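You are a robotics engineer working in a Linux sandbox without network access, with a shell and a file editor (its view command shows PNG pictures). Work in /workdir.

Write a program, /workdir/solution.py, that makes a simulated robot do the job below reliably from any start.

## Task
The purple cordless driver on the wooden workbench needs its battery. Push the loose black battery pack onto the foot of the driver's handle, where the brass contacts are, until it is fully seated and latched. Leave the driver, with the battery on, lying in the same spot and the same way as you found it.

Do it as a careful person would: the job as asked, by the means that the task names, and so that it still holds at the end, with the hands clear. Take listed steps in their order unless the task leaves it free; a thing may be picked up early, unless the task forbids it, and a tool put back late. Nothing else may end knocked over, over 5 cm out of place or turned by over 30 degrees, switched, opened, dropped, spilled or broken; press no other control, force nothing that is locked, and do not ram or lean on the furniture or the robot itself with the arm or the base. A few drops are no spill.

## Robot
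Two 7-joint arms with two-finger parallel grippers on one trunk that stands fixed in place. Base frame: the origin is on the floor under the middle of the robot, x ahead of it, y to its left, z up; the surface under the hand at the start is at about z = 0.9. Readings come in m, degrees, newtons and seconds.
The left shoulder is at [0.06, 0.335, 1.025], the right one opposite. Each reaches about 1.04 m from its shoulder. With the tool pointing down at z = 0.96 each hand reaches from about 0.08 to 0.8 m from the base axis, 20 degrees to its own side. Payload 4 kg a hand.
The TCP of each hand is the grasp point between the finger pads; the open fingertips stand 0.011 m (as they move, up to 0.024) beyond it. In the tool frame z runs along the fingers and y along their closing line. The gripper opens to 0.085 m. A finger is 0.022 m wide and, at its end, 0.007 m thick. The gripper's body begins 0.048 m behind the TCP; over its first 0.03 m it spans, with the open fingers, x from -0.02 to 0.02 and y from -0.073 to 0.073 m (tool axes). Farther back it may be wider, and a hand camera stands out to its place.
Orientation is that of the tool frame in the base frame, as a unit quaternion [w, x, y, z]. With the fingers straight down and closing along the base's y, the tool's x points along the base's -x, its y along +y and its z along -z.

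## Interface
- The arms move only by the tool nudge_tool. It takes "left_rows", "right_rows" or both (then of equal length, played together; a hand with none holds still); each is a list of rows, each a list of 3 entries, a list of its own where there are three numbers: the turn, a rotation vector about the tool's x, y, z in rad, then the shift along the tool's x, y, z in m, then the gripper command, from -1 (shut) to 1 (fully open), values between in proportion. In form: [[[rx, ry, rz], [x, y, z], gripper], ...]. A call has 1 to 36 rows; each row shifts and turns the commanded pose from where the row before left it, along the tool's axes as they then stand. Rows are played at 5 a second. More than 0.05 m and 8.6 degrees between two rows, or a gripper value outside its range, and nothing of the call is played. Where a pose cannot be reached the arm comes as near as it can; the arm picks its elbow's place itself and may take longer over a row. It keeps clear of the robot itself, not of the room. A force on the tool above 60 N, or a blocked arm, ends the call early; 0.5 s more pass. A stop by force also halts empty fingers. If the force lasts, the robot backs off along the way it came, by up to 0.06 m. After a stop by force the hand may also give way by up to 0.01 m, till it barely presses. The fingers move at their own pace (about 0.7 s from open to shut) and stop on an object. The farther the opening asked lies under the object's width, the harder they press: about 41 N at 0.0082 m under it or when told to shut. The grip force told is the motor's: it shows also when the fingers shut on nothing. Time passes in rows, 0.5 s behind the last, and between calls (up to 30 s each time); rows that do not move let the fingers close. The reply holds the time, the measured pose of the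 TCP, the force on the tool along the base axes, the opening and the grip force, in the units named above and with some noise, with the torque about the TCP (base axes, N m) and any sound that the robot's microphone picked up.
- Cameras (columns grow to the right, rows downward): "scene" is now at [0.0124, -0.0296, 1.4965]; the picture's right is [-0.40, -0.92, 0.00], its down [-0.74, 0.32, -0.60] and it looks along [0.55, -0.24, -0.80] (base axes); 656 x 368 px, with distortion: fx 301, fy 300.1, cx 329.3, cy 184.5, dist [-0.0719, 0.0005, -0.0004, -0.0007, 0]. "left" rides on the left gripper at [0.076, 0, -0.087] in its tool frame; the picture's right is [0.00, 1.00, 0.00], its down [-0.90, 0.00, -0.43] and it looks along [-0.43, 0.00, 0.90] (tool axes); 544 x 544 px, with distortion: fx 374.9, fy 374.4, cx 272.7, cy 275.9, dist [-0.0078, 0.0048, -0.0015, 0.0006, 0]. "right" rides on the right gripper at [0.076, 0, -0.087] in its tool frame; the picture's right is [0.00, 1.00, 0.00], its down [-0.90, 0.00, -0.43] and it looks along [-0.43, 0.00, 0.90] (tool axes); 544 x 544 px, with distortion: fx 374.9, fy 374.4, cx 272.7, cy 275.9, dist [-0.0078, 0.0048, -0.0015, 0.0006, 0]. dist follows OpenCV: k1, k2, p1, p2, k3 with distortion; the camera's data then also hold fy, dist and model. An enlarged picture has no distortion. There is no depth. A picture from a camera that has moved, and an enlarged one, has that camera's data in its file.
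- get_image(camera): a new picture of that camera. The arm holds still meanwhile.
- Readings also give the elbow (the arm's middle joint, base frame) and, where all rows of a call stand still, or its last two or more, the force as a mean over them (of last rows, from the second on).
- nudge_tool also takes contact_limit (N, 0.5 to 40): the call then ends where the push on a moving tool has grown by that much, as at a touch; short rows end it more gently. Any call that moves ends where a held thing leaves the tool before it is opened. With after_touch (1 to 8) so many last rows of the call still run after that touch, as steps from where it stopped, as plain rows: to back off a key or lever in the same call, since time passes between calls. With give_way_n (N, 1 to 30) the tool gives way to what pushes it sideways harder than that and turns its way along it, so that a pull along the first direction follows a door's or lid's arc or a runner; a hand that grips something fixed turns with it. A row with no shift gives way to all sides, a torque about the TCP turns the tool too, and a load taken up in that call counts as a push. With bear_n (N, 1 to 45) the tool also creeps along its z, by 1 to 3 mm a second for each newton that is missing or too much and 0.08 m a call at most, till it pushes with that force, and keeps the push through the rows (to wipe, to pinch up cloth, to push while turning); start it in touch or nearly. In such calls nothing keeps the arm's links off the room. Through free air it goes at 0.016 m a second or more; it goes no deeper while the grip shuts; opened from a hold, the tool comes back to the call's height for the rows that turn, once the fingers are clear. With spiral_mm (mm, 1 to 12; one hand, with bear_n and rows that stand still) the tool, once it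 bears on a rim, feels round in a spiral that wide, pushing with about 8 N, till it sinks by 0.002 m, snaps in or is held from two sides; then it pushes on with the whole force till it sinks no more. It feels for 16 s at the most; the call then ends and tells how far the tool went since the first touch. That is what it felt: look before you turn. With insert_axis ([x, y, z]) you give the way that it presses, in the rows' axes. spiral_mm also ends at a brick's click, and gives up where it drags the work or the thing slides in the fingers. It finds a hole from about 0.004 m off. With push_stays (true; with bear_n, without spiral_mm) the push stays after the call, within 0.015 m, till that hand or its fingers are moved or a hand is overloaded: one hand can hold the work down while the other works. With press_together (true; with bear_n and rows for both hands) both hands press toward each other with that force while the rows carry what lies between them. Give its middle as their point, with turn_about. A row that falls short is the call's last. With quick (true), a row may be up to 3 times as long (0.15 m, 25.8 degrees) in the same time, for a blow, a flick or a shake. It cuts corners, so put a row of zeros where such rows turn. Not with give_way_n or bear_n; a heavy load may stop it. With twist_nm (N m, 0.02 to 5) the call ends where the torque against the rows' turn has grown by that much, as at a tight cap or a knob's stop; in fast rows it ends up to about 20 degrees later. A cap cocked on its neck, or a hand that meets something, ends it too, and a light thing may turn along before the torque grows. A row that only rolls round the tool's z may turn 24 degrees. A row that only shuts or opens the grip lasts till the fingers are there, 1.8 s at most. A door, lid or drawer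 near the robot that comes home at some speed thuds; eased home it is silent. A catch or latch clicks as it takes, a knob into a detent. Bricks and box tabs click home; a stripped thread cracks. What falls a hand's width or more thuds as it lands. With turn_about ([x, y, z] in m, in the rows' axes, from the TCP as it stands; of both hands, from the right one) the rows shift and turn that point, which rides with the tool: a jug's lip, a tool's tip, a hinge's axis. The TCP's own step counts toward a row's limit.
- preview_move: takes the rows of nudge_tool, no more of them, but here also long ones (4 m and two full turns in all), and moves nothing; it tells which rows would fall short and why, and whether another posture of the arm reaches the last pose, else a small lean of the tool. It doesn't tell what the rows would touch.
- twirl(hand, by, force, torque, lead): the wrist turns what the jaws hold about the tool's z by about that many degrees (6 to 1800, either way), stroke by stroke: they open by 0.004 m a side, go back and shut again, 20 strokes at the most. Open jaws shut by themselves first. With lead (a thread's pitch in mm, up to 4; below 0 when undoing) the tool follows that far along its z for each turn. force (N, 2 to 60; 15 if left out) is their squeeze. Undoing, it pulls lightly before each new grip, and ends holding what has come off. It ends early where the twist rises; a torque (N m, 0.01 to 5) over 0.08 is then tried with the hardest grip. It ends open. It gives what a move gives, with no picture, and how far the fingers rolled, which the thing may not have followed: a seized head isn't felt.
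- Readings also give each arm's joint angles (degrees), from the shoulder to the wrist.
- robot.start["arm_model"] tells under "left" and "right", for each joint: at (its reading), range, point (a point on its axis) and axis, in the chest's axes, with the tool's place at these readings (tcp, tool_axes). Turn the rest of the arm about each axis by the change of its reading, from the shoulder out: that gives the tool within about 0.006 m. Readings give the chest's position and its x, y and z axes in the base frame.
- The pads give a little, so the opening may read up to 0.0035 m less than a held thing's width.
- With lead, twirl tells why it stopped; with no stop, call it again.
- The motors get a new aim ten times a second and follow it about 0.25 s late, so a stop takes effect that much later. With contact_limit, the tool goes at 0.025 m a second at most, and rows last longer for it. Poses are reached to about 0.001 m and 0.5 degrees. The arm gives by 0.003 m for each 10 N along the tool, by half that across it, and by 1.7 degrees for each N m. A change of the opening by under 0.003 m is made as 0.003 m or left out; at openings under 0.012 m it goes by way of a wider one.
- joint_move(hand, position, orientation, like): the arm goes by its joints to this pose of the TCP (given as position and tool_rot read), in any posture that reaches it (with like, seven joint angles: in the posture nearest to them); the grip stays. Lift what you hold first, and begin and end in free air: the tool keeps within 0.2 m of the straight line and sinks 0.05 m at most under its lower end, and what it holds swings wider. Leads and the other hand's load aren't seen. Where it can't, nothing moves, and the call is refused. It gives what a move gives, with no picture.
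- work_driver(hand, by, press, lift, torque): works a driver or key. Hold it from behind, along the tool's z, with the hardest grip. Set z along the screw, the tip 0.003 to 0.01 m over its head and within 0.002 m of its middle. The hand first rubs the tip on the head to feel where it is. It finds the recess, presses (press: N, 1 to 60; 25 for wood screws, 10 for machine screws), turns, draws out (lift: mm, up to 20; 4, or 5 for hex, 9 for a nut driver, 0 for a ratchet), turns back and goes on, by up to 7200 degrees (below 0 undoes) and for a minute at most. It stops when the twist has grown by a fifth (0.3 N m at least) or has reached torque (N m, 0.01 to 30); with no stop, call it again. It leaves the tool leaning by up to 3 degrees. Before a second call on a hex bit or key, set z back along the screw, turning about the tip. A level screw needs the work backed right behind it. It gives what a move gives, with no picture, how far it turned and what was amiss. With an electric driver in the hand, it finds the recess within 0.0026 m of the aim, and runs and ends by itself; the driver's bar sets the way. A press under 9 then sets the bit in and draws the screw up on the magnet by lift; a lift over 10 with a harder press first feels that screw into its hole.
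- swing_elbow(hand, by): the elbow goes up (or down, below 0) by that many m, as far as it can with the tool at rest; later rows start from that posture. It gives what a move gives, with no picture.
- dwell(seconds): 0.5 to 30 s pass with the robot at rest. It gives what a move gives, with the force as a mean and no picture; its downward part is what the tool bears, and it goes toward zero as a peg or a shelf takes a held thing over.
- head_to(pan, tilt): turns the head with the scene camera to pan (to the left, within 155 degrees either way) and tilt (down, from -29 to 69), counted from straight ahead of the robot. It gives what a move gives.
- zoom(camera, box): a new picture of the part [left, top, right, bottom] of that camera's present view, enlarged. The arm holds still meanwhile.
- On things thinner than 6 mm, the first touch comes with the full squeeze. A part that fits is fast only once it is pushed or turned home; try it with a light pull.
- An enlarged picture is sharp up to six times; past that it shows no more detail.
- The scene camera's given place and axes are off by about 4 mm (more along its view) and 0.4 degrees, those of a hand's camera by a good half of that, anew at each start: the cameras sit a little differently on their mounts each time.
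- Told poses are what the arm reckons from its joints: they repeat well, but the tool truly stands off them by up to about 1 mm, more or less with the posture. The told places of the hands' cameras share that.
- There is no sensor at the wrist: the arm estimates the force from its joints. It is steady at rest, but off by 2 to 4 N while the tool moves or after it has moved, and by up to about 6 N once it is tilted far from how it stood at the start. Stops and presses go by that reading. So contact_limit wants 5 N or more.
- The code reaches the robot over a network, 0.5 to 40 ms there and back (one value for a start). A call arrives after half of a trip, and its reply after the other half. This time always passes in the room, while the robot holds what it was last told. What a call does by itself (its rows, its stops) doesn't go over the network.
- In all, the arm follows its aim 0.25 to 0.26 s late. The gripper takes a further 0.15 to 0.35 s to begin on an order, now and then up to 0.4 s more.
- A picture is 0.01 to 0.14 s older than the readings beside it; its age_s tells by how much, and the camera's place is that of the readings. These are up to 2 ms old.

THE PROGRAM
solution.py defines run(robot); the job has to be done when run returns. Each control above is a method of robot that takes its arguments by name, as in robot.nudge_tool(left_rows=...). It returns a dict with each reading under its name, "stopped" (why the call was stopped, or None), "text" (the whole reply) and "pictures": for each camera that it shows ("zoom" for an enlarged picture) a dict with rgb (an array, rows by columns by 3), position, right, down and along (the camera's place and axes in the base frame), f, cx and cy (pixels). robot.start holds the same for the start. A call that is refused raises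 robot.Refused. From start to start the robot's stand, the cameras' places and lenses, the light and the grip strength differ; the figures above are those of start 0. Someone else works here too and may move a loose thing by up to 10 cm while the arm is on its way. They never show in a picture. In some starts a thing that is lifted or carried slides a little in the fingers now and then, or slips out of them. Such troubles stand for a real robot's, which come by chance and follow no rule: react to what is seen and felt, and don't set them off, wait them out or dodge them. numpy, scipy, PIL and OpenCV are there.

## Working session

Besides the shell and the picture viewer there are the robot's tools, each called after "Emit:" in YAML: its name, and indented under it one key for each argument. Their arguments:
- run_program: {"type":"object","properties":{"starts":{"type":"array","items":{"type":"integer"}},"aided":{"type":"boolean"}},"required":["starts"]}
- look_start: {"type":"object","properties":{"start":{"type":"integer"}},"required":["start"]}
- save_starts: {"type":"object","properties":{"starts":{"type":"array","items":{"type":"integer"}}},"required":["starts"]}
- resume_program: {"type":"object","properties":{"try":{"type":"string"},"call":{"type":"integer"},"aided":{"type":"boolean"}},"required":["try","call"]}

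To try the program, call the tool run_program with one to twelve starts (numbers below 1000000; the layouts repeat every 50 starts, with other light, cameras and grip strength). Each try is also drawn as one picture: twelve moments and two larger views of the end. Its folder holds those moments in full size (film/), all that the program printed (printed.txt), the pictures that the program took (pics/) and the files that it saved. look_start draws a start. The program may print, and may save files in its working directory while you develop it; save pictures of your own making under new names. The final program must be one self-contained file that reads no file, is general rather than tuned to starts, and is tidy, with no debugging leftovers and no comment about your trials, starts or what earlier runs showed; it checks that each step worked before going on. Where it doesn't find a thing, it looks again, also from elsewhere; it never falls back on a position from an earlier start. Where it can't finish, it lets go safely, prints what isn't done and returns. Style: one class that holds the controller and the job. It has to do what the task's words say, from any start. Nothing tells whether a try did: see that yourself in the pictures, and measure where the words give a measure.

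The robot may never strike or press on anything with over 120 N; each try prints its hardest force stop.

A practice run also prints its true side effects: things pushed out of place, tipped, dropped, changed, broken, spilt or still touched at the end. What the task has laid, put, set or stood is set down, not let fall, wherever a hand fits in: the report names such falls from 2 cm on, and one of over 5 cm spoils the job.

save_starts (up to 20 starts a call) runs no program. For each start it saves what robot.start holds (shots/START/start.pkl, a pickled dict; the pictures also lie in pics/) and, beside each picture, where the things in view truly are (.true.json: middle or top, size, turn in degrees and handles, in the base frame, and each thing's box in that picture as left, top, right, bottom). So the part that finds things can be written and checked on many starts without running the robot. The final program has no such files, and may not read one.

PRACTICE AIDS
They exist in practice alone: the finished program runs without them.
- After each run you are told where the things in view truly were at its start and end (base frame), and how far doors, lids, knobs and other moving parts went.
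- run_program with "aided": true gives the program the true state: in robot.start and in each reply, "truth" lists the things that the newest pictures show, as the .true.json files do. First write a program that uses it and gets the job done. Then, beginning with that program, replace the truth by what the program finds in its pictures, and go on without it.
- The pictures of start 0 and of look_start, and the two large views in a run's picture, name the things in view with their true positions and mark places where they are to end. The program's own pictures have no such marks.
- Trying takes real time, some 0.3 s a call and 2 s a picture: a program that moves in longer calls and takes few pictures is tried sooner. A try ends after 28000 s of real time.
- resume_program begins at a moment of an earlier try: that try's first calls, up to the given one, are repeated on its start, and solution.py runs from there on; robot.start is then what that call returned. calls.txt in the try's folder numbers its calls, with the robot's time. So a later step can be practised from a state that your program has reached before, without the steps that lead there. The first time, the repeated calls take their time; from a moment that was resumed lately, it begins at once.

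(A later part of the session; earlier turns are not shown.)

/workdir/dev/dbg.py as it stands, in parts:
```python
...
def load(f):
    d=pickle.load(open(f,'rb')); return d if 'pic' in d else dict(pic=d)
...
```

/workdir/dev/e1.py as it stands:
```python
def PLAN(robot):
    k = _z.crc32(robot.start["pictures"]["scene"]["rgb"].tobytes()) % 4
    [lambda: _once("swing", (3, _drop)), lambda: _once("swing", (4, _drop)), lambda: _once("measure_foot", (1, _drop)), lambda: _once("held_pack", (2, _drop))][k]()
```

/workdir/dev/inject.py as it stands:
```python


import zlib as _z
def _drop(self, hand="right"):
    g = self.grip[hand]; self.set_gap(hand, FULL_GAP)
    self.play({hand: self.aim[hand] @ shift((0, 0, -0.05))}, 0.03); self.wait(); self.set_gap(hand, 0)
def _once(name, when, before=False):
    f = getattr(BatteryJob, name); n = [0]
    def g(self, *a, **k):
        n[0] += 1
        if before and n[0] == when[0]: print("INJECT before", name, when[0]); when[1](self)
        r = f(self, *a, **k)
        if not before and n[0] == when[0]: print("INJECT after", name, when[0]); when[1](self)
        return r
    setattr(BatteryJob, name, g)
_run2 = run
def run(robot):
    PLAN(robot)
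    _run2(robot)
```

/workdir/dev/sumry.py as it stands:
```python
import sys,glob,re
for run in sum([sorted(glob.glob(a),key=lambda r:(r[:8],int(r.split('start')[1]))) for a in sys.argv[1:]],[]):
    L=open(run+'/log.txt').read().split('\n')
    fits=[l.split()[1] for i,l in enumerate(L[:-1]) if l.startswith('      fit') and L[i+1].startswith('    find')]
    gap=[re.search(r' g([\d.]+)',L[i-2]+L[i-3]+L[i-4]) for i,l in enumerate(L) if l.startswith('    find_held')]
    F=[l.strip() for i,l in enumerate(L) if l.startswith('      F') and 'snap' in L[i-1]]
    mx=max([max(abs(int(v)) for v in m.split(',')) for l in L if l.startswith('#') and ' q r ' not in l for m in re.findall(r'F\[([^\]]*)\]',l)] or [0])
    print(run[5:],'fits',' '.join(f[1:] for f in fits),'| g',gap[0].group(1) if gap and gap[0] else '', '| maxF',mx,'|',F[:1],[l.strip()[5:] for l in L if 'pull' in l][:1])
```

Emit:
run_program:
  starts: [30,31,32,33,34]

```text
start 30: the program ran to its end; ended at 105 s after 72 calls; force stops 0; side effects: none; picture: runs/027_start30/film.png
truly, at the start (base frame, m): cordless driver middle [0.663, -0.08, 0.928], turned -135.0 degrees; weathered deck board middle [0.41, -0.368, 0.911], turned -137.0 degrees; paint brush middle [0.53, -0.403, 0.908], turned 49.0 degrees
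truly, at the end (base frame, m): cordless driver middle [0.663, -0.08, 0.929], turned -135.0 degrees; battery pack middle [0.63, 0.038, 0.93], turned 45.0 degrees; driver trigger middle [0.697, -0.059, 0.929], slid to -0.0 (shut 0.0, open 0.007); direction switch middle [0.772, -0.107, 0.933], turned to 0.1 degrees (shut 0.0, open 56.0); paint brush middle [0.53, -0.403, 0.908], turned 49.0 degrees; heat gun middle [0.842, -0.415, 0.935], turned 35.0 degrees; weathered deck board middle [0.41, -0.368, 0.911], turned -137.0 degrees; scaled hose barb middle [0.955, -0.007, 0.922], turned 45.0 degrees; heat gun cord middle [0.913, -0.326, 0.91]; ultrasonic bath power button middle [0.988, -0.174, 0.926], slid to -0.0 (shut 0.0, open 0.002); scaled return nozzle middle [1.025, 0.063, 0.914], turned 45.0 degrees; ultrasonic bath timer knob middle [1.027, -0.127, 0.932], turned to 0.0 degrees (shut 0.0, open 270.0); tag printer middle [0.592, -0.635, 0.948], turned -135.0 degrees; print key middle [0.556, -0.667, 0.989], slid to -0.0 (shut 0.0, open 0.004)
truly, parts that move: print key slides from 0 (shut) to 4 (open) mm: -0 at the start, -0 to -0 on the way, -0 at the end; word dial turns from 0 (shut) to 140 (open) degrees: 0 at the start, 0 to 0 on the way, 0 at the end; heat gun switch turns from 0 (shut) to 56 (open) degrees: -0 at the start, -0 to -0 on the way, -0 at the end; direction switch turns from 0 (shut) to 56 (open) degrees: 0 at the start, 0 to 0.1 on the way, 0.1 at the end; driver trigger slides from 0 (shut) to 7 (open) mm: -0 at the start, -0 to -0 on the way, -0 at the end; ultrasonic bath timer knob turns from 0 (shut) to 270 (open) degrees: 0 at the start, 0 to 0 on the way, 0 at the end; ultrasonic bath power button slides from 0 (shut) to 2 (open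) mm: -0 at the start, -0 to -0 on the way, -0 at the end
PRESS snap [18.9, 23.9]
Done: the pack is latched and the driver lies as it was found.

start 31: the program ran to its end; ended at 107 s after 74 calls; force stops 0; side effects: none; picture: runs/027_start31/film.png
truly, at the start (base frame, m): cordless driver middle [0.663, -0.15, 0.928], turned -135.0 degrees; weathered deck board middle [0.41, -0.438, 0.911], turned -137.0 degrees; driver trigger middle [0.697, -0.13, 0.928], slid to -0.0 (shut 0.0, open 0.007)
truly, at the end (base frame, m): cordless driver middle [0.663, -0.152, 0.929], turned -135.0 degrees; battery pack middle [0.629, -0.034, 0.931], turned 45.0 degrees; driver trigger middle [0.697, -0.131, 0.929], slid to -0.0 (shut 0.0, open 0.007); direction switch middle [0.772, -0.179, 0.933], turned to 0.1 degrees (shut 0.0, open 56.0); paint brush middle [0.53, -0.474, 0.908], turned 49.0 degrees; weathered deck board middle [0.41, -0.438, 0.911], turned -137.0 degrees; heat gun middle [0.842, -0.485, 0.935], turned 35.0 degrees; scaled hose barb middle [0.955, -0.078, 0.922], turned 45.0 degrees; heat gun cord middle [0.913, -0.397, 0.91]; scaled return nozzle middle [1.025, -0.007, 0.914], turned 45.0 degrees; ultrasonic bath power button middle [0.988, -0.245, 0.926], slid to -0.0 (shut 0.0, open 0.002); ultrasonic bath timer knob middle [1.027, -0.198, 0.932], turned to 0.0 degrees (shut 0.0, open 270.0)
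truly, parts that move: driver trigger slides from 0 (shut) to 7 (open) mm: -0 at the start, -0 to -0 on the way, -0 at the end; word dial turns from 0 (shut) to 140 (open) degrees: 0 at the start, 0 to 0 on the way, 0 at the end; print key slides from 0 (shut) to 4 (open) mm: -0 at the start, -0 to -0 on the way, -0 at the end; heat gun switch turns from 0 (shut) to 56 (open) degrees: -0 at the start, -0 to -0 on the way, -0 at the end; direction switch turns from 0 (shut) to 56 (open) degrees: 0 at the start, 0 to 0.1 on the way, 0.1 at the end; ultrasonic bath timer knob turns from 0 (shut) to 270 (open) degrees: 0 at the start, 0 to 0 on the way, 0 at the end; ultrasonic bath power button slides from 0 (shut) to 2 (open) mm: -0 at the start, -0 to -0 on the way, -0 at the end
PRESS snap [19.8, 21.7]
Done: the pack is latched and the driver lies as it was found.

start 32: the program ran to its end; ended at 106 s after 76 calls; force stops 0; side effects: none; picture: runs/027_start32/film.png
truly, at the start (base frame, m): cordless driver middle [0.592, -0.15, 0.928], turned -135.0 degrees; driver trigger middle [0.626, -0.13, 0.928], slid to -0.0 (shut 0.0, open 0.007); weathered deck board middle [0.339, -0.438, 0.911], turned -137.0 degrees; direction switch middle [0.701, -0.178, 0.934], turned to 0.0 degrees (shut 0.0, open 56.0); paint brush middle [0.46, -0.474, 0.908], turned 49.0 degrees; battery pack middle [0.813, 0.035, 0.921], turned 45.0 degrees
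truly, at the end (base frame, m): cordless driver middle [0.594, -0.149, 0.929], turned -135.0 degrees; battery pack middle [0.561, -0.031, 0.93], turned 45.0 degrees; driver trigger middle [0.628, -0.129, 0.929], slid to -0.0 (shut 0.0, open 0.007); direction switch middle [0.703, -0.177, 0.933], turned to 0.1 degrees (shut 0.0, open 56.0); paint brush middle [0.46, -0.474, 0.908], turned 49.0 degrees; weathered deck board middle [0.339, -0.438, 0.911], turned -137.0 degrees; heat gun middle [0.771, -0.485, 0.935], turned 35.0 degrees; scaled hose barb middle [0.884, -0.078, 0.922], turned 45.0 degrees; heat gun cord middle [0.842, -0.397, 0.91]; scaled return nozzle middle [0.955, -0.007, 0.914], turned 45.0 degrees; ultrasonic bath power button middle [0.917, -0.245, 0.926], slid to -0.0 (shut 0.0, open 0.002); word dial middle [0.562, -0.711, 0.995], turned to 0.0 degrees (shut 0.0, open 140.0); ultrasonic bath timer knob middle [0.956, -0.198, 0.932], turned to 0.0 degrees (shut 0.0, open 270.0)
truly, parts that move: driver trigger slides from 0 (shut) to 7 (open) mm: -0 at the start, -0 to -0 on the way, -0 at the end; direction switch turns from 0 (shut) to 56 (open) degrees: 0 at the start, 0 to 0.1 on the way, 0.1 at the end; word dial turns from 0 (shut) to 140 (open) degrees: 0 at the start, 0 to 0 on the way, 0 at the end; print key slides from 0 (shut) to 4 (open) mm: -0 at the start, -0 to -0 on the way, -0 at the end; heat gun switch turns from 0 (shut) to 56 (open) degrees: -0 at the start, -0 to -0 on the way, -0 at the end; ultrasonic bath timer knob turns from 0 (shut) to 270 (open) degrees: 0 at the start, 0 to 0 on the way, 0 at the end; ultrasonic bath power button slides from 0 (shut) to 2 (open) mm: -0 at the start, -0 to -0 on the way, -0 at the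 end
PRESS snap [30.8, 33.5]
Done: the pack is latched and the driver lies as it was found.

start 33: the program ran to its end; ended at 102 s after 75 calls; force stops 0; side effects: none; picture: runs/027_start33/film.png
truly, at the start (base frame, m): cordless driver middle [0.627, -0.115, 0.928], turned -135.0 degrees; driver trigger middle [0.661, -0.094, 0.928], slid to -0.0 (shut 0.0, open 0.007); weathered deck board middle [0.375, -0.403, 0.911], turned -137.0 degrees; paint brush middle [0.495, -0.439, 0.908], turned 49.0 degrees; direction switch middle [0.736, -0.142, 0.934], turned to 0.0 degrees (shut 0.0, open 56.0)
truly, at the end (base frame, m): cordless driver middle [0.628, -0.115, 0.928], turned -135.0 degrees; battery pack middle [0.594, 0.003, 0.93], turned 45.0 degrees; driver trigger middle [0.662, -0.094, 0.929], slid to -0.0 (shut 0.0, open 0.007); direction switch middle [0.737, -0.142, 0.935], turned to 0.1 degrees (shut 0.0, open 56.0); paint brush middle [0.495, -0.439, 0.908], turned 49.0 degrees; heat gun middle [0.807, -0.45, 0.935], turned 35.0 degrees; weathered deck board middle [0.375, -0.403, 0.911], turned -137.0 degrees; scaled hose barb middle [0.919, -0.043, 0.922], turned 45.0 degrees; heat gun cord middle [0.877, -0.362, 0.91]; ultrasonic bath power button middle [0.953, -0.21, 0.926], slid to -0.0 (shut 0.0, open 0.002); scaled return nozzle middle [0.99, 0.028, 0.914], turned 45.0 degrees; word dial middle [0.597, -0.675, 0.995], turned to 0.0 degrees (shut 0.0, open 140.0); ultrasonic bath timer knob middle [0.991, -0.162, 0.932], turned to 0.0 degrees (shut 0.0, open 270.0)
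truly, parts that move: driver trigger slides from 0 (shut) to 7 (open) mm: -0 at the start, -0 to -0 on the way, -0 at the end; direction switch turns from 0 (shut) to 56 (open) degrees: 0 at the start, 0 to 0.1 on the way, 0.1 at the end; print key slides from 0 (shut) to 4 (open) mm: -0 at the start, -0 to -0 on the way, -0 at the end; word dial turns from 0 (shut) to 140 (open) degrees: 0 at the start, 0 to 0 on the way, 0 at the end; heat gun switch turns from 0 (shut) to 56 (open) degrees: -0 at the start, -0 to -0 on the way, -0 at the end; ultrasonic bath timer knob turns from 0 (shut) to 270 (open) degrees: 0 at the start, 0 to 0 on the way, 0 at the end; ultrasonic bath power button slides from 0 (shut) to 2 (open) mm: -0 at the start, -0 to -0 on the way, -0 at the end
SLID [-1.3 -0.3 -6.4] [ 0.2  3.6 -0.4]
PRESS snap [29.5, 32.2]
Done: the pack is latched and the driver lies as it was found.

start 34: the program ran to its end; ended at 103 s after 76 calls; force stops 0; side effects: none; picture: runs/027_start34/film.png
truly, at the start (base frame, m): cordless driver middle [0.663, -0.15, 0.928], turned -135.0 degrees; weathered deck board middle [0.41, -0.438, 0.911], turned -137.0 degrees; driver trigger middle [0.697, -0.13, 0.928], slid to -0.0 (shut 0.0, open 0.007); paint brush middle [0.53, -0.474, 0.908], turned 49.0 degrees; direction switch middle [0.771, -0.178, 0.934], turned to 0.0 degrees (shut 0.0, open 56.0)
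truly, at the end (base frame, m): cordless driver middle [0.661, -0.151, 0.929], turned -135.0 degrees; battery pack middle [0.628, -0.033, 0.931], turned 45.0 degrees; driver trigger middle [0.695, -0.131, 0.929], slid to -0.0 (shut 0.0, open 0.007); direction switch middle [0.77, -0.179, 0.933], turned to 0.1 degrees (shut 0.0, open 56.0); paint brush middle [0.53, -0.474, 0.908], turned 49.0 degrees; weathered deck board middle [0.41, -0.438, 0.911], turned -137.0 degrees; heat gun middle [0.842, -0.485, 0.935], turned 35.0 degrees; scaled hose barb middle [0.955, -0.078, 0.922], turned 45.0 degrees; heat gun cord middle [0.913, -0.397, 0.91]; scaled return nozzle middle [1.025, -0.007, 0.914], turned 45.0 degrees; ultrasonic bath power button middle [0.988, -0.245, 0.926], slid to -0.0 (shut 0.0, open 0.002); ultrasonic bath timer knob middle [1.027, -0.198, 0.932], turned to 0.0 degrees (shut 0.0, open 270.0)
truly, parts that move: driver trigger slides from 0 (shut) to 7 (open) mm: -0 at the start, -0 to -0 on the way, -0 at the end; direction switch turns from 0 (shut) to 56 (open) degrees: 0 at the start, 0 to 0.1 on the way, 0.1 at the end; print key slides from 0 (shut) to 4 (open) mm: -0 at the start, -0 to -0 on the way, -0 at the end; word dial turns from 0 (shut) to 140 (open) degrees: 0 at the start, 0 to 0 on the way, 0 at the end; heat gun switch turns from 0 (shut) to 56 (open) degrees: -0 at the start, -0 to -0 on the way, -0 at the end; ultrasonic bath timer knob turns from 0 (shut) to 270 (open) degrees: 0 at the start, 0 to 0 on the way, 0 at the end; ultrasonic bath power button slides from 0 (shut) to 2 (open) mm: -0 at the start, -0 to -0 on the way, -0 at the end
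PRESS snap [21.5, 24.3]
Done: the pack is latched and the driver lies as it was found.
```

Emit:
save_starts:
  starts: [35,36,37,38,39,40,41,42,43,44,45,46,47,48,49,1234,5678,91011,500000,999999]

```text
shots/35: start.pkl, pics/000_scene.true.json, pics/000_right.true.json, pics/000_left.true.json
shots/36: start.pkl, pics/000_scene.true.json, pics/000_right.true.json, pics/000_left.true.json
shots/37: start.pkl, pics/000_scene.true.json, pics/000_right.true.json, pics/000_left.true.json
shots/38: start.pkl, pics/000_scene.true.json, pics/000_right.true.json, pics/000_left.true.json
shots/39: start.pkl, pics/000_scene.true.json, pics/000_right.true.json, pics/000_left.true.json
shots/40: start.pkl, pics/000_scene.true.json, pics/000_right.true.json, pics/000_left.true.json
shots/41: start.pkl, pics/000_scene.true.json, pics/000_right.true.json, pics/000_left.true.json
shots/42: start.pkl, pics/000_scene.true.json, pics/000_right.true.json, pics/000_left.true.json
shots/43: start.pkl, pics/000_scene.true.json, pics/000_right.true.json, pics/000_left.true.json
shots/44: start.pkl, pics/000_scene.true.json, pics/000_right.true.json, pics/000_left.true.json
shots/45: start.pkl, pics/000_scene.true.json, pics/000_right.true.json, pics/000_left.true.json
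shots/46: start.pkl, pics/000_scene.true.json, pics/000_right.true.json, pics/000_left.true.json
shots/47: start.pkl, pics/000_scene.true.json, pics/000_right.true.json, pics/000_left.true.json
shots/48: start.pkl, pics/000_scene.true.json, pics/000_right.true.json, pics/000_left.true.json
shots/49: start.pkl, pics/000_scene.true.json, pics/000_right.true.json, pics/000_left.true.json
shots/1234: start.pkl, pics/000_scene.true.json, pics/000_right.true.json, pics/000_left.true.json
shots/5678: start.pkl, pics/000_scene.true.json, pics/000_right.true.json, pics/000_left.true.json
shots/91011: start.pkl, pics/000_scene.true.json, pics/000_right.true.json, pics/000_left.true.json
shots/500000: start.pkl, pics/000_scene.true.json, pics/000_right.true.json, pics/000_left.true.json
shots/999999: start.pkl, pics/000_scene.true.json, pics/000_right.true.json, pics/000_left.true.json
```

```bash
cd /workdir && python dev/sumry.py 'runs/027*'; ls shots | sort -n | tr '\n' ' '
```

```text
027_start30 fits .74 .90 .93 .90 .74 .72 .73 .70 .88 .75 .72 .81 | g 62.4 | maxF 9 | ['F [-1.  2. 24.] rel [-0.3 -0.9 -0.9] [ 0.3  0.5 -0.1]'] ['8.6 N, 0.3 mm']
027_start31 fits .72 .94 .96 .86 .83 .71 .72 .70 .88 .72 .70 .79 | g 60.5 | maxF 10 | ['F [-1.  1. 22.] rel [-0.7 -2.3 -0.7] [1.3 0.2 0.1]'] ['7.4 N, 0.4 mm']
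027_start32 fits .73 .95 .93 .84 .83 .74 .77 .67 .88 .76 .75 .78 | g 60.0 | maxF 11 | ['F [-2.  4. 34.] rel [-0.5  0.3 -0.3] [-0.3 -0.2  0.2]'] ['8.4 N, -0.2 mm']
027_start33 fits .71 .91 .95 .86 .80 .80 .73 .67 .87 .78 .77 .81 | g 59.9 | maxF 10 | ['F [-2.  5. 32.] rel [-0.4 -1.   0.3] [0.3 0.2 0.3]'] ['8.3 N, 0.1 mm']
027_start34 fits .73 .92 .94 .85 .83 .71 .83 .70 .84 .75 .76 .82 | g 60.1 | maxF 8 | ['F [ 2. -0. 24.] rel [-0.6 -2.2 -0.1] [0.3 0.5 0.1]'] ['6.7 N, 0.2 mm']
0 1 2 3 4 5 6 7 8 9 10 11 12 13 14 15 16 17 18 19 20 21 22 23 24 25 26 27 28 29 35 36 37 38 39 40 41 42 43 44 45 46 47 48 49 1234 5678 91011 500000 999999 
```

```bash
cd /workdir && python - <<'E'
import json,glob,os,pickle
for s in sorted(map(int,os.listdir('shots'))):
    T={}
    for f in glob.glob(f'shots/{s}/pics/*.true.json'):
        d=json.load(open(f))
        items=d if isinstance(d,list) else d.get('things',d)
        for t in items:
            T[t['name']]=t
    def f(n):
        t=T.get(n)
        return None if t is None else (t.get('centre') or t.get('middle'),t.get('yaw'))
    st=pickle.load(open(f'shots/{s}/start.pkl','rb'))
    print(s,f('cordless driver'),f('battery pack'),st['left_position'],st['right_position'])
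E
```

```text
0 ([0.592, -0.079, 0.928], -135.0) None [0.4102, 0.2076, 1.1599] [0.3356, -0.171, 1.2142]
1 ([0.663, -0.08, 0.928], -135.0) None [0.4157, 0.1964, 1.1426] [0.3458, -0.1487, 1.206]
2 ([0.663, -0.15, 0.928], -135.0) None [0.3683, 0.0761, 1.1913] [0.4036, -0.2201, 1.1584]
3 ([0.592, -0.15, 0.928], -135.0) ([0.813, 0.035, 0.921], 45.0) [0.4417, 0.127, 1.1142] [0.3276, -0.186, 1.2075]
4 ([0.627, -0.115, 0.928], -135.0) None [0.3553, 0.1243, 1.2065] [0.4248, -0.1754, 1.1145]
5 ([0.592, -0.08, 0.928], -135.0) ([0.813, 0.106, 0.921], 45.0) [0.428, 0.1701, 1.1147] [0.3568, -0.1197, 1.167]
6 ([0.663, -0.079, 0.928], -135.0) None [0.4396, 0.1347, 1.1142] [0.343, -0.1549, 1.1721]
7 ([0.663, -0.15, 0.928], -135.0) None [0.4298, 0.1631, 1.1145] [0.4216, -0.1838, 1.1343]
8 ([0.592, -0.15, 0.928], -135.0) None [0.3552, 0.1235, 1.1796] [0.325, -0.1898, 1.2283]
9 ([0.627, -0.115, 0.928], -135.0) None [0.4319, 0.157, 1.1345] [0.3285, -0.1843, 1.1905]
10 ([0.592, -0.08, 0.928], -135.0) ([0.813, 0.106, 0.921], 45.0) [0.4172, 0.1927, 1.1139] [0.3529, -0.1297, 1.1778]
11 ([0.663, -0.08, 0.928], -135.0) None [0.4157, 0.1961, 1.1145] [0.3576, -0.119, 1.1687]
12 ([0.663, -0.15, 0.928], -135.0) None [0.3635, 0.0947, 1.1921] [0.3806, -0.2576, 1.1516]
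13 ([0.592, -0.15, 0.928], -135.0) None [0.3638, 0.0978, 1.1623] [0.4196, -0.1872, 1.1141]
14 ([0.627, -0.115, 0.928], -135.0) None [0.4341, 0.1514, 1.114] [0.4288, -0.166, 1.1146]
15 ([0.592, -0.079, 0.928], -135.0) None [0.3444, 0.152, 1.1745] [0.3408, -0.1596, 1.2114]
16 ([0.663, -0.08, 0.928], -135.0) None [0.3411, 0.1595, 1.2146] [0.3351, -0.1711, 1.2144]
17 ([0.663, -0.15, 0.928], -135.0) None [0.436, 0.149, 1.1145] [0.3983, -0.2292, 1.1645]
18 ([0.592, -0.15, 0.928], -135.0) None [0.3674, 0.0809, 1.2041] [0.4134, -0.2019, 1.1151]
19 ([0.627, -0.115, 0.928], -135.0) None [0.3528, 0.1303, 1.1898] [0.3353, -0.1702, 1.2036]
20 ([0.592, -0.08, 0.928], -135.0) None [0.3319, 0.177, 1.2071] [0.333, -0.1748, 1.1901]
21 ([0.663, -0.08, 0.928], -135.0) None [0.4272, 0.1698, 1.1524] [0.3443, -0.152, 1.1995]
22 ([0.663, -0.15, 0.928], -135.0) None [0.45, 0.0953, 1.1147] [0.3115, -0.2122, 1.2413]
23 ([0.592, -0.15, 0.928], -135.0) None [0.3506, 0.1365, 1.165] [0.4192, -0.1895, 1.1145]
24 ([0.627, -0.115, 0.928], -135.0) None [0.4284, 0.1669, 1.1145] [0.3438, -0.1526, 1.1743]
25 ([0.592, -0.08, 0.928], -135.0) None [0.3386, 0.1642, 1.1815] [0.418, -0.19, 1.1142]
26 ([0.663, -0.08, 0.928], -135.0) None [0.3376, 0.1653, 1.1701] [0.4332, -0.1547, 1.1145]
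27 ([0.663, -0.15, 0.928], -135.0) None [0.3683, 0.0761, 1.1685] [0.4028, -0.2217, 1.1359]
28 ([0.592, -0.15, 0.928], -135.0) None [0.3681, 0.0772, 1.1889] [0.4194, -0.1896, 1.115]
29 ([0.627, -0.115, 0.928], -135.0) None [0.4216, 0.1834, 1.1139] [0.4232, -0.1797, 1.1483]
35 ([0.592, -0.15, 0.928], -135.0) None [0.3599, 0.1095, 1.1979] [0.3127, -0.2085, 1.2269]
36 ([0.627, -0.115, 0.928], -135.0) ([0.849, 0.071, 0.921], 45.0) [0.4461, 0.1116, 1.1146] [0.4115, -0.2049, 1.1145]
37 ([0.592, -0.15, 0.928], -135.0) None [0.4273, 0.1697, 1.1143] [0.318, -0.2007, 1.2156]
38 ([0.627, -0.115, 0.928], -135.0) None [0.3612, 0.1044, 1.1469] [0.4185, -0.1903, 1.1466]
39 ([0.592, -0.15, 0.928], -135.0) ([0.813, 0.035, 0.921], 45.0) [0.4451, 0.1146, 1.115] [0.3891, -0.2434, 1.1867]
40 ([0.627, -0.115, 0.928], -135.0) None [0.4387, 0.1385, 1.1398] [0.351, -0.1357, 1.2098]
41 ([0.627, -0.115, 0.928], -135.0) None [0.347, 0.1459, 1.1979] [0.333, -0.1739, 1.1867]
42 ([0.627, -0.115, 0.928], -135.0) None [0.4239, 0.1791, 1.1143] [0.4198, -0.188, 1.1351]
43 ([0.627, -0.115, 0.928], -135.0) None [0.3599, 0.1101, 1.1716] [0.3214, -0.1959, 1.2139]
44 ([0.627, -0.115, 0.928], -135.0) None [0.3404, 0.16, 1.2109] [0.3278, -0.1854, 1.1825]
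45 ([0.627, -0.115, 0.928], -135.0) None [0.3509, 0.136, 1.1713] [0.3231, -0.1921, 1.2045]
46 ([0.627, -0.115, 0.928], -135.0) None [0.3511, 0.1352, 1.2038] [0.4223, -0.1828, 1.1148]
47 ([0.627, -0.115, 0.928], -135.0) None [0.4309, 0.1602, 1.1146] [0.3238, -0.1922, 1.2192]
48 ([0.627, -0.115, 0.928], -135.0) None [0.3599, 0.1088, 1.1458] [0.4058, -0.2154, 1.1148]
49 ([0.627, -0.115, 0.928], -135.0) None [0.3454, 0.1474, 1.1782] [0.4263, -0.1721, 1.1144]
1234 ([0.663, -0.15, 0.928], -135.0) None [0.3568, 0.1168, 1.1626] [0.4206, -0.1856, 1.1499]
5678 ([0.592, -0.15, 0.928], -135.0) None [0.3574, 0.1177, 1.1536] [0.4202, -0.1864, 1.1524]
91011 ([0.663, -0.08, 0.928], -135.0) None [0.357, 0.1191, 1.1677] [0.422, -0.1827, 1.115]
500000 ([0.592, -0.08, 0.928], -135.0) ([0.813, 0.106, 0.921], 45.0) [0.4367, 0.1431, 1.1147] [0.4026, -0.2222, 1.1144]
999999 ([0.627, -0.115, 0.928], -135.0) None [0.3486, 0.1404, 1.1998] [0.3204, -0.1978, 1.2027]
```

```bash
cd /workdir && cp dev/main.py dev/main_v3.py && cat dev/main.py dev/wrap.py dev/inject.py dev/e1.py > solution.py && python -c "import ast;ast.parse(open('solution.py').read())"
```

```text
(no output)
```

Emit:
run_program:
  starts: [0,1,2,3]
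  aided: true

```text
start 0: the program ran to its end; ended at 287 s after 204 calls; force stops 0; side effects: none; picture: runs/029_start0/film.png
truly, at the start (base frame, m): cordless driver middle [0.592, -0.079, 0.928], turned -135.0 degrees; weathered deck board middle [0.339, -0.368, 0.911], turned -137.0 degrees; paint brush middle [0.46, -0.403, 0.908], turned 49.0 degrees; driver trigger middle [0.626, -0.059, 0.928], slid to -0.0 (shut 0.0, open 0.007)
truly, at the end (base frame, m): cordless driver middle [0.591, -0.082, 0.928], turned -135.0 degrees; battery pack middle [0.518, -0.108, 0.921], turned 46.0 degrees; driver trigger middle [0.625, -0.061, 0.928], slid to -0.0 (shut 0.0, open 0.007); paint brush middle [0.46, -0.403, 0.908], turned 49.0 degrees; weathered deck board middle [0.339, -0.368, 0.911], turned -137.0 degrees; direction switch middle [0.7, -0.109, 0.934], turned to 0.1 degrees (shut 0.0, open 56.0); heat gun switch middle [0.724, -0.386, 0.981], turned to -0.0 degrees (shut 0.0, open 56.0); heat gun middle [0.772, -0.414, 0.935], turned 35.0 degrees; heat gun cord middle [0.842, -0.326, 0.91]
truly, parts that move: driver trigger slides from 0 (shut) to 7 (open) mm: -0 at the start, -0 to -0 on the way, -0 at the end; print key slides from 0 (shut) to 4 (open) mm: -0 at the start, -0 to -0 on the way, -0 at the end; word dial turns from 0 (shut) to 140 (open) degrees: 0 at the start, 0 to 0 on the way, 0 at the end; heat gun switch turns from 0 (shut) to 56 (open) degrees: -0 at the start, -0 to -0 on the way, -0 at the end; direction switch turns from 0 (shut) to 56 (open) degrees: 0 at the start, 0 to 0.1 on the way, 0.1 at the end; ultrasonic bath timer knob turns from 0 (shut) to 270 (open) degrees: 0 at the start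, 0 to 0 on the way, 0 at the end; ultrasonic bath power button slides from 0 (shut) to 2 (open) mm: -0 at the start, -0 to -0 on the way, -0 at the end; returns drawer slides from 0 (shut) to 115 (open) mm: 0 at the start, 0 to 0 on the way, 0 at the end
INJECT after measure_foot 1
Letting go, because the pack does not sit right in the hand
Letting go, because it found no way there; nothing moved
SLID [-1.3  0.4  3. ] [-0.4  0.2 -0.5]
Letting go, because it found no way there; nothing moved
SLID [-1.8  0.5  2.7] [-0.5 -0.  -0. ]
Letting go, because it found no way there; nothing moved
SLID [-0.7  0.8  2.8] [-0.5 -0.1 -0.1]
Letting go, because it found no way there; nothing moved
Not done: the pack is not latched.

start 1: the program ran to its end; ended at 247 s after 164 calls; force stops 0; side effects: none; picture: runs/029_start1/film.png
truly, at the start (base frame, m): cordless driver middle [0.663, -0.08, 0.928], turned -135.0 degrees; weathered deck board middle [0.41, -0.368, 0.911], turned -137.0 degrees; paint brush middle [0.53, -0.403, 0.908], turned 49.0 degrees; driver trigger middle [0.697, -0.059, 0.928], slid to -0.0 (shut 0.0, open 0.007)
truly, at the end (base frame, m): cordless driver middle [0.667, -0.084, 0.929], turned -130.0 degrees; battery pack middle [0.623, 0.03, 0.93], turned 50.0 degrees; driver trigger middle [0.699, -0.061, 0.929], slid to -0.0 (shut 0.0, open 0.007); direction switch middle [0.778, -0.101, 0.933], turned to 0.1 degrees (shut 0.0, open 56.0); paint brush middle [0.53, -0.403, 0.908], turned 49.0 degrees; heat gun middle [0.842, -0.415, 0.935], turned 35.0 degrees; weathered deck board middle [0.41, -0.368, 0.911], turned -137.0 degrees; heat gun cord middle [0.913, -0.326, 0.91]; scaled hose barb middle [0.955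, -0.007, 0.922], turned 45.0 degrees; ultrasonic bath power button middle [0.988, -0.174, 0.926], slid to -0.0 (shut 0.0, open 0.002); scaled return nozzle middle [1.025, 0.063, 0.914], turned 45.0 degrees; ultrasonic bath timer knob middle [1.027, -0.127, 0.932], turned to 0.0 degrees (shut 0.0, open 270.0)
truly, parts that move: driver trigger slides from 0 (shut) to 7 (open) mm: -0 at the start, -0 to -0 on the way, -0 at the end; print key slides from 0 (shut) to 4 (open) mm: -0 at the start, -0 to -0 on the way, -0 at the end; word dial turns from 0 (shut) to 140 (open) degrees: 0 at the start, 0 to 0 on the way, 0 at the end; heat gun switch turns from 0 (shut) to 56 (open) degrees: -0 at the start, -0 to -0 on the way, -0 at the end; vice jaw slides from 0 (shut) to 80 (open) mm: -0 at the start, -0 to -0 on the way, -0 at the end; direction switch turns from 0 (shut) to 56 (open) degrees: 0 at the start, 0 to 0.1 on the way, 0.1 at the end; ultrasonic bath timer knob turns from 0 (shut) to 270 (open) degrees: 0 at the start, 0 to 0 on the way, 0 at the end; ultrasonic bath power button slides from 0 (shut) to 2 (open) mm: -0 at the start, -0 to -0 on the way, -0 at the end
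INJECT after swing 4
Letting go, because the pack does not sit right in the hand
SLID [-2.1 -1.   2.4] [-0.7 -0.3  0.3]
Letting go, because it found no way there; nothing moved
SLID [-1.3 -1.7  2.3] [-0.8 -0.3  0.4]
PRESS snap [25.3, 27.9]
Done: the pack is latched and the driver lies as it was found.

start 2: the program ran to its end; ended at 286 s after 204 calls; force stops 0; side effects: none; picture: runs/029_start2/film.png
truly, at the start (base frame, m): cordless driver middle [0.663, -0.15, 0.928], turned -135.0 degrees; weathered deck board middle [0.41, -0.438, 0.911], turned -137.0 degrees; paint brush middle [0.53, -0.474, 0.908], turned 49.0 degrees; driver trigger middle [0.697, -0.13, 0.928], slid to -0.0 (shut 0.0, open 0.007); direction switch middle [0.771, -0.178, 0.934], turned to 0.0 degrees (shut 0.0, open 56.0)
truly, at the end (base frame, m): cordless driver middle [0.665, -0.15, 0.928], turned -135.0 degrees; battery pack middle [0.568, -0.186, 0.921], turned 45.0 degrees; weathered deck board middle [0.41, -0.438, 0.911], turned -137.0 degrees; driver trigger middle [0.699, -0.129, 0.928], slid to -0.0 (shut 0.0, open 0.007); paint brush middle [0.53, -0.474, 0.908], turned 49.0 degrees; direction switch middle [0.774, -0.176, 0.934], turned to 0.1 degrees (shut 0.0, open 56.0); heat gun switch middle [0.795, -0.457, 0.981], turned to -0.0 degrees (shut 0.0, open 56.0); heat gun middle [0.842, -0.485, 0.935], turned 35.0 degrees; heat gun cord middle [0.913, -0.397, 0.91]
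truly, parts that move: driver trigger slides from 0 (shut) to 7 (open) mm: -0 at the start, -0 to -0 on the way, -0 at the end; direction switch turns from 0 (shut) to 56 (open) degrees: 0 at the start, 0 to 0.1 on the way, 0.1 at the end; word dial turns from 0 (shut) to 140 (open) degrees: 0 at the start, 0 to 0 on the way, 0 at the end; print key slides from 0 (shut) to 4 (open) mm: -0 at the start, -0 to -0 on the way, -0 at the end; heat gun switch turns from 0 (shut) to 56 (open) degrees: -0 at the start, -0 to -0 on the way, -0 at the end; ultrasonic bath timer knob turns from 0 (shut) to 270 (open) degrees: 0 at the start, 0 to 0 on the way, 0 at the end; ultrasonic bath power button slides from 0 (shut) to 2 (open) mm: -0 at the start, -0 to -0 on the way, -0 at the end
INJECT after measure_foot 1
Letting go, because the pack does not sit right in the hand
Letting go, because it found no way there; nothing moved
Letting go, because it found no way there; nothing moved
Letting go, because it found no way there; nothing moved
Letting go, because it found no way there; nothing moved
Not done: the pack is not latched.

start 3: the program ran to its end; ended at 140 s after 170 calls; force stops 0; side effects: none; picture: runs/029_start3/film.png
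truly, at the start (base frame, m): cordless driver middle [0.592, -0.15, 0.928], turned -135.0 degrees; driver trigger middle [0.626, -0.13, 0.928], slid to -0.0 (shut 0.0, open 0.007); weathered deck board middle [0.339, -0.438, 0.911], turned -137.0 degrees; battery pack middle [0.813, 0.035, 0.921], turned 45.0 degrees; paint brush middle [0.46, -0.474, 0.908], turned 49.0 degrees; direction switch middle [0.701, -0.178, 0.934], turned to 0.0 degrees (shut 0.0, open 56.0)
truly, at the end (base frame, m): cordless driver middle [0.591, -0.15, 0.928], turned -135.0 degrees; weathered deck board middle [0.339, -0.438, 0.911], turned -137.0 degrees; paint brush middle [0.46, -0.474, 0.908], turned 49.0 degrees; heat gun switch middle [0.724, -0.457, 0.981], turned to -0.0 degrees (shut 0.0, open 56.0); word dial middle [0.562, -0.711, 0.995], turned to 0.0 degrees (shut 0.0, open 140.0); print key middle [0.486, -0.738, 0.989], slid to -0.0 (shut 0.0, open 0.004); heat gun middle [0.771, -0.485, 0.935], turned 35.0 degrees; driver trigger middle [0.625, -0.13, 0.928], slid to -0.0 (shut 0.0, open 0.007); tag printer middle [0.521, -0.705, 0.948], turned -135.0 degrees; tin of deck wax middle [0.304, -0.714, 0.925], turned -135.0 degrees
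truly, parts that move: driver trigger slides from 0 (shut) to 7 (open) mm: -0 at the start, -0 to -0 on the way, -0 at the end; direction switch turns from 0 (shut) to 56 (open) degrees: 0 at the start, 0 to 56 on the way, 56 at the end; word dial turns from 0 (shut) to 140 (open) degrees: 0 at the start, 0 to 0 on the way, 0 at the end; heat gun switch turns from 0 (shut) to 56 (open) degrees: -0 at the start, -0 to -0 on the way, -0 at the end; print key slides from 0 (shut) to 4 (open) mm: -0 at the start, -0 to -0 on the way, -0 at the end; ultrasonic bath timer knob turns from 0 (shut) to 270 (open) degrees: 0 at the start, 0 to 0 on the way, 0 at the end; ultrasonic bath power button slides from 0 (shut) to 2 (open) mm: -0 at the start, -0 to -0 on the way, -0 at the end
INJECT after swing 3
Letting go, because the pack does not sit right in the hand
Letting go, because it found no way there; nothing moved
Letting go, because it found no way there; nothing moved
Letting go, because it found no way there; nothing moved
Letting go, because it found no way there; nothing moved
Not done: the pack is not latched.
```

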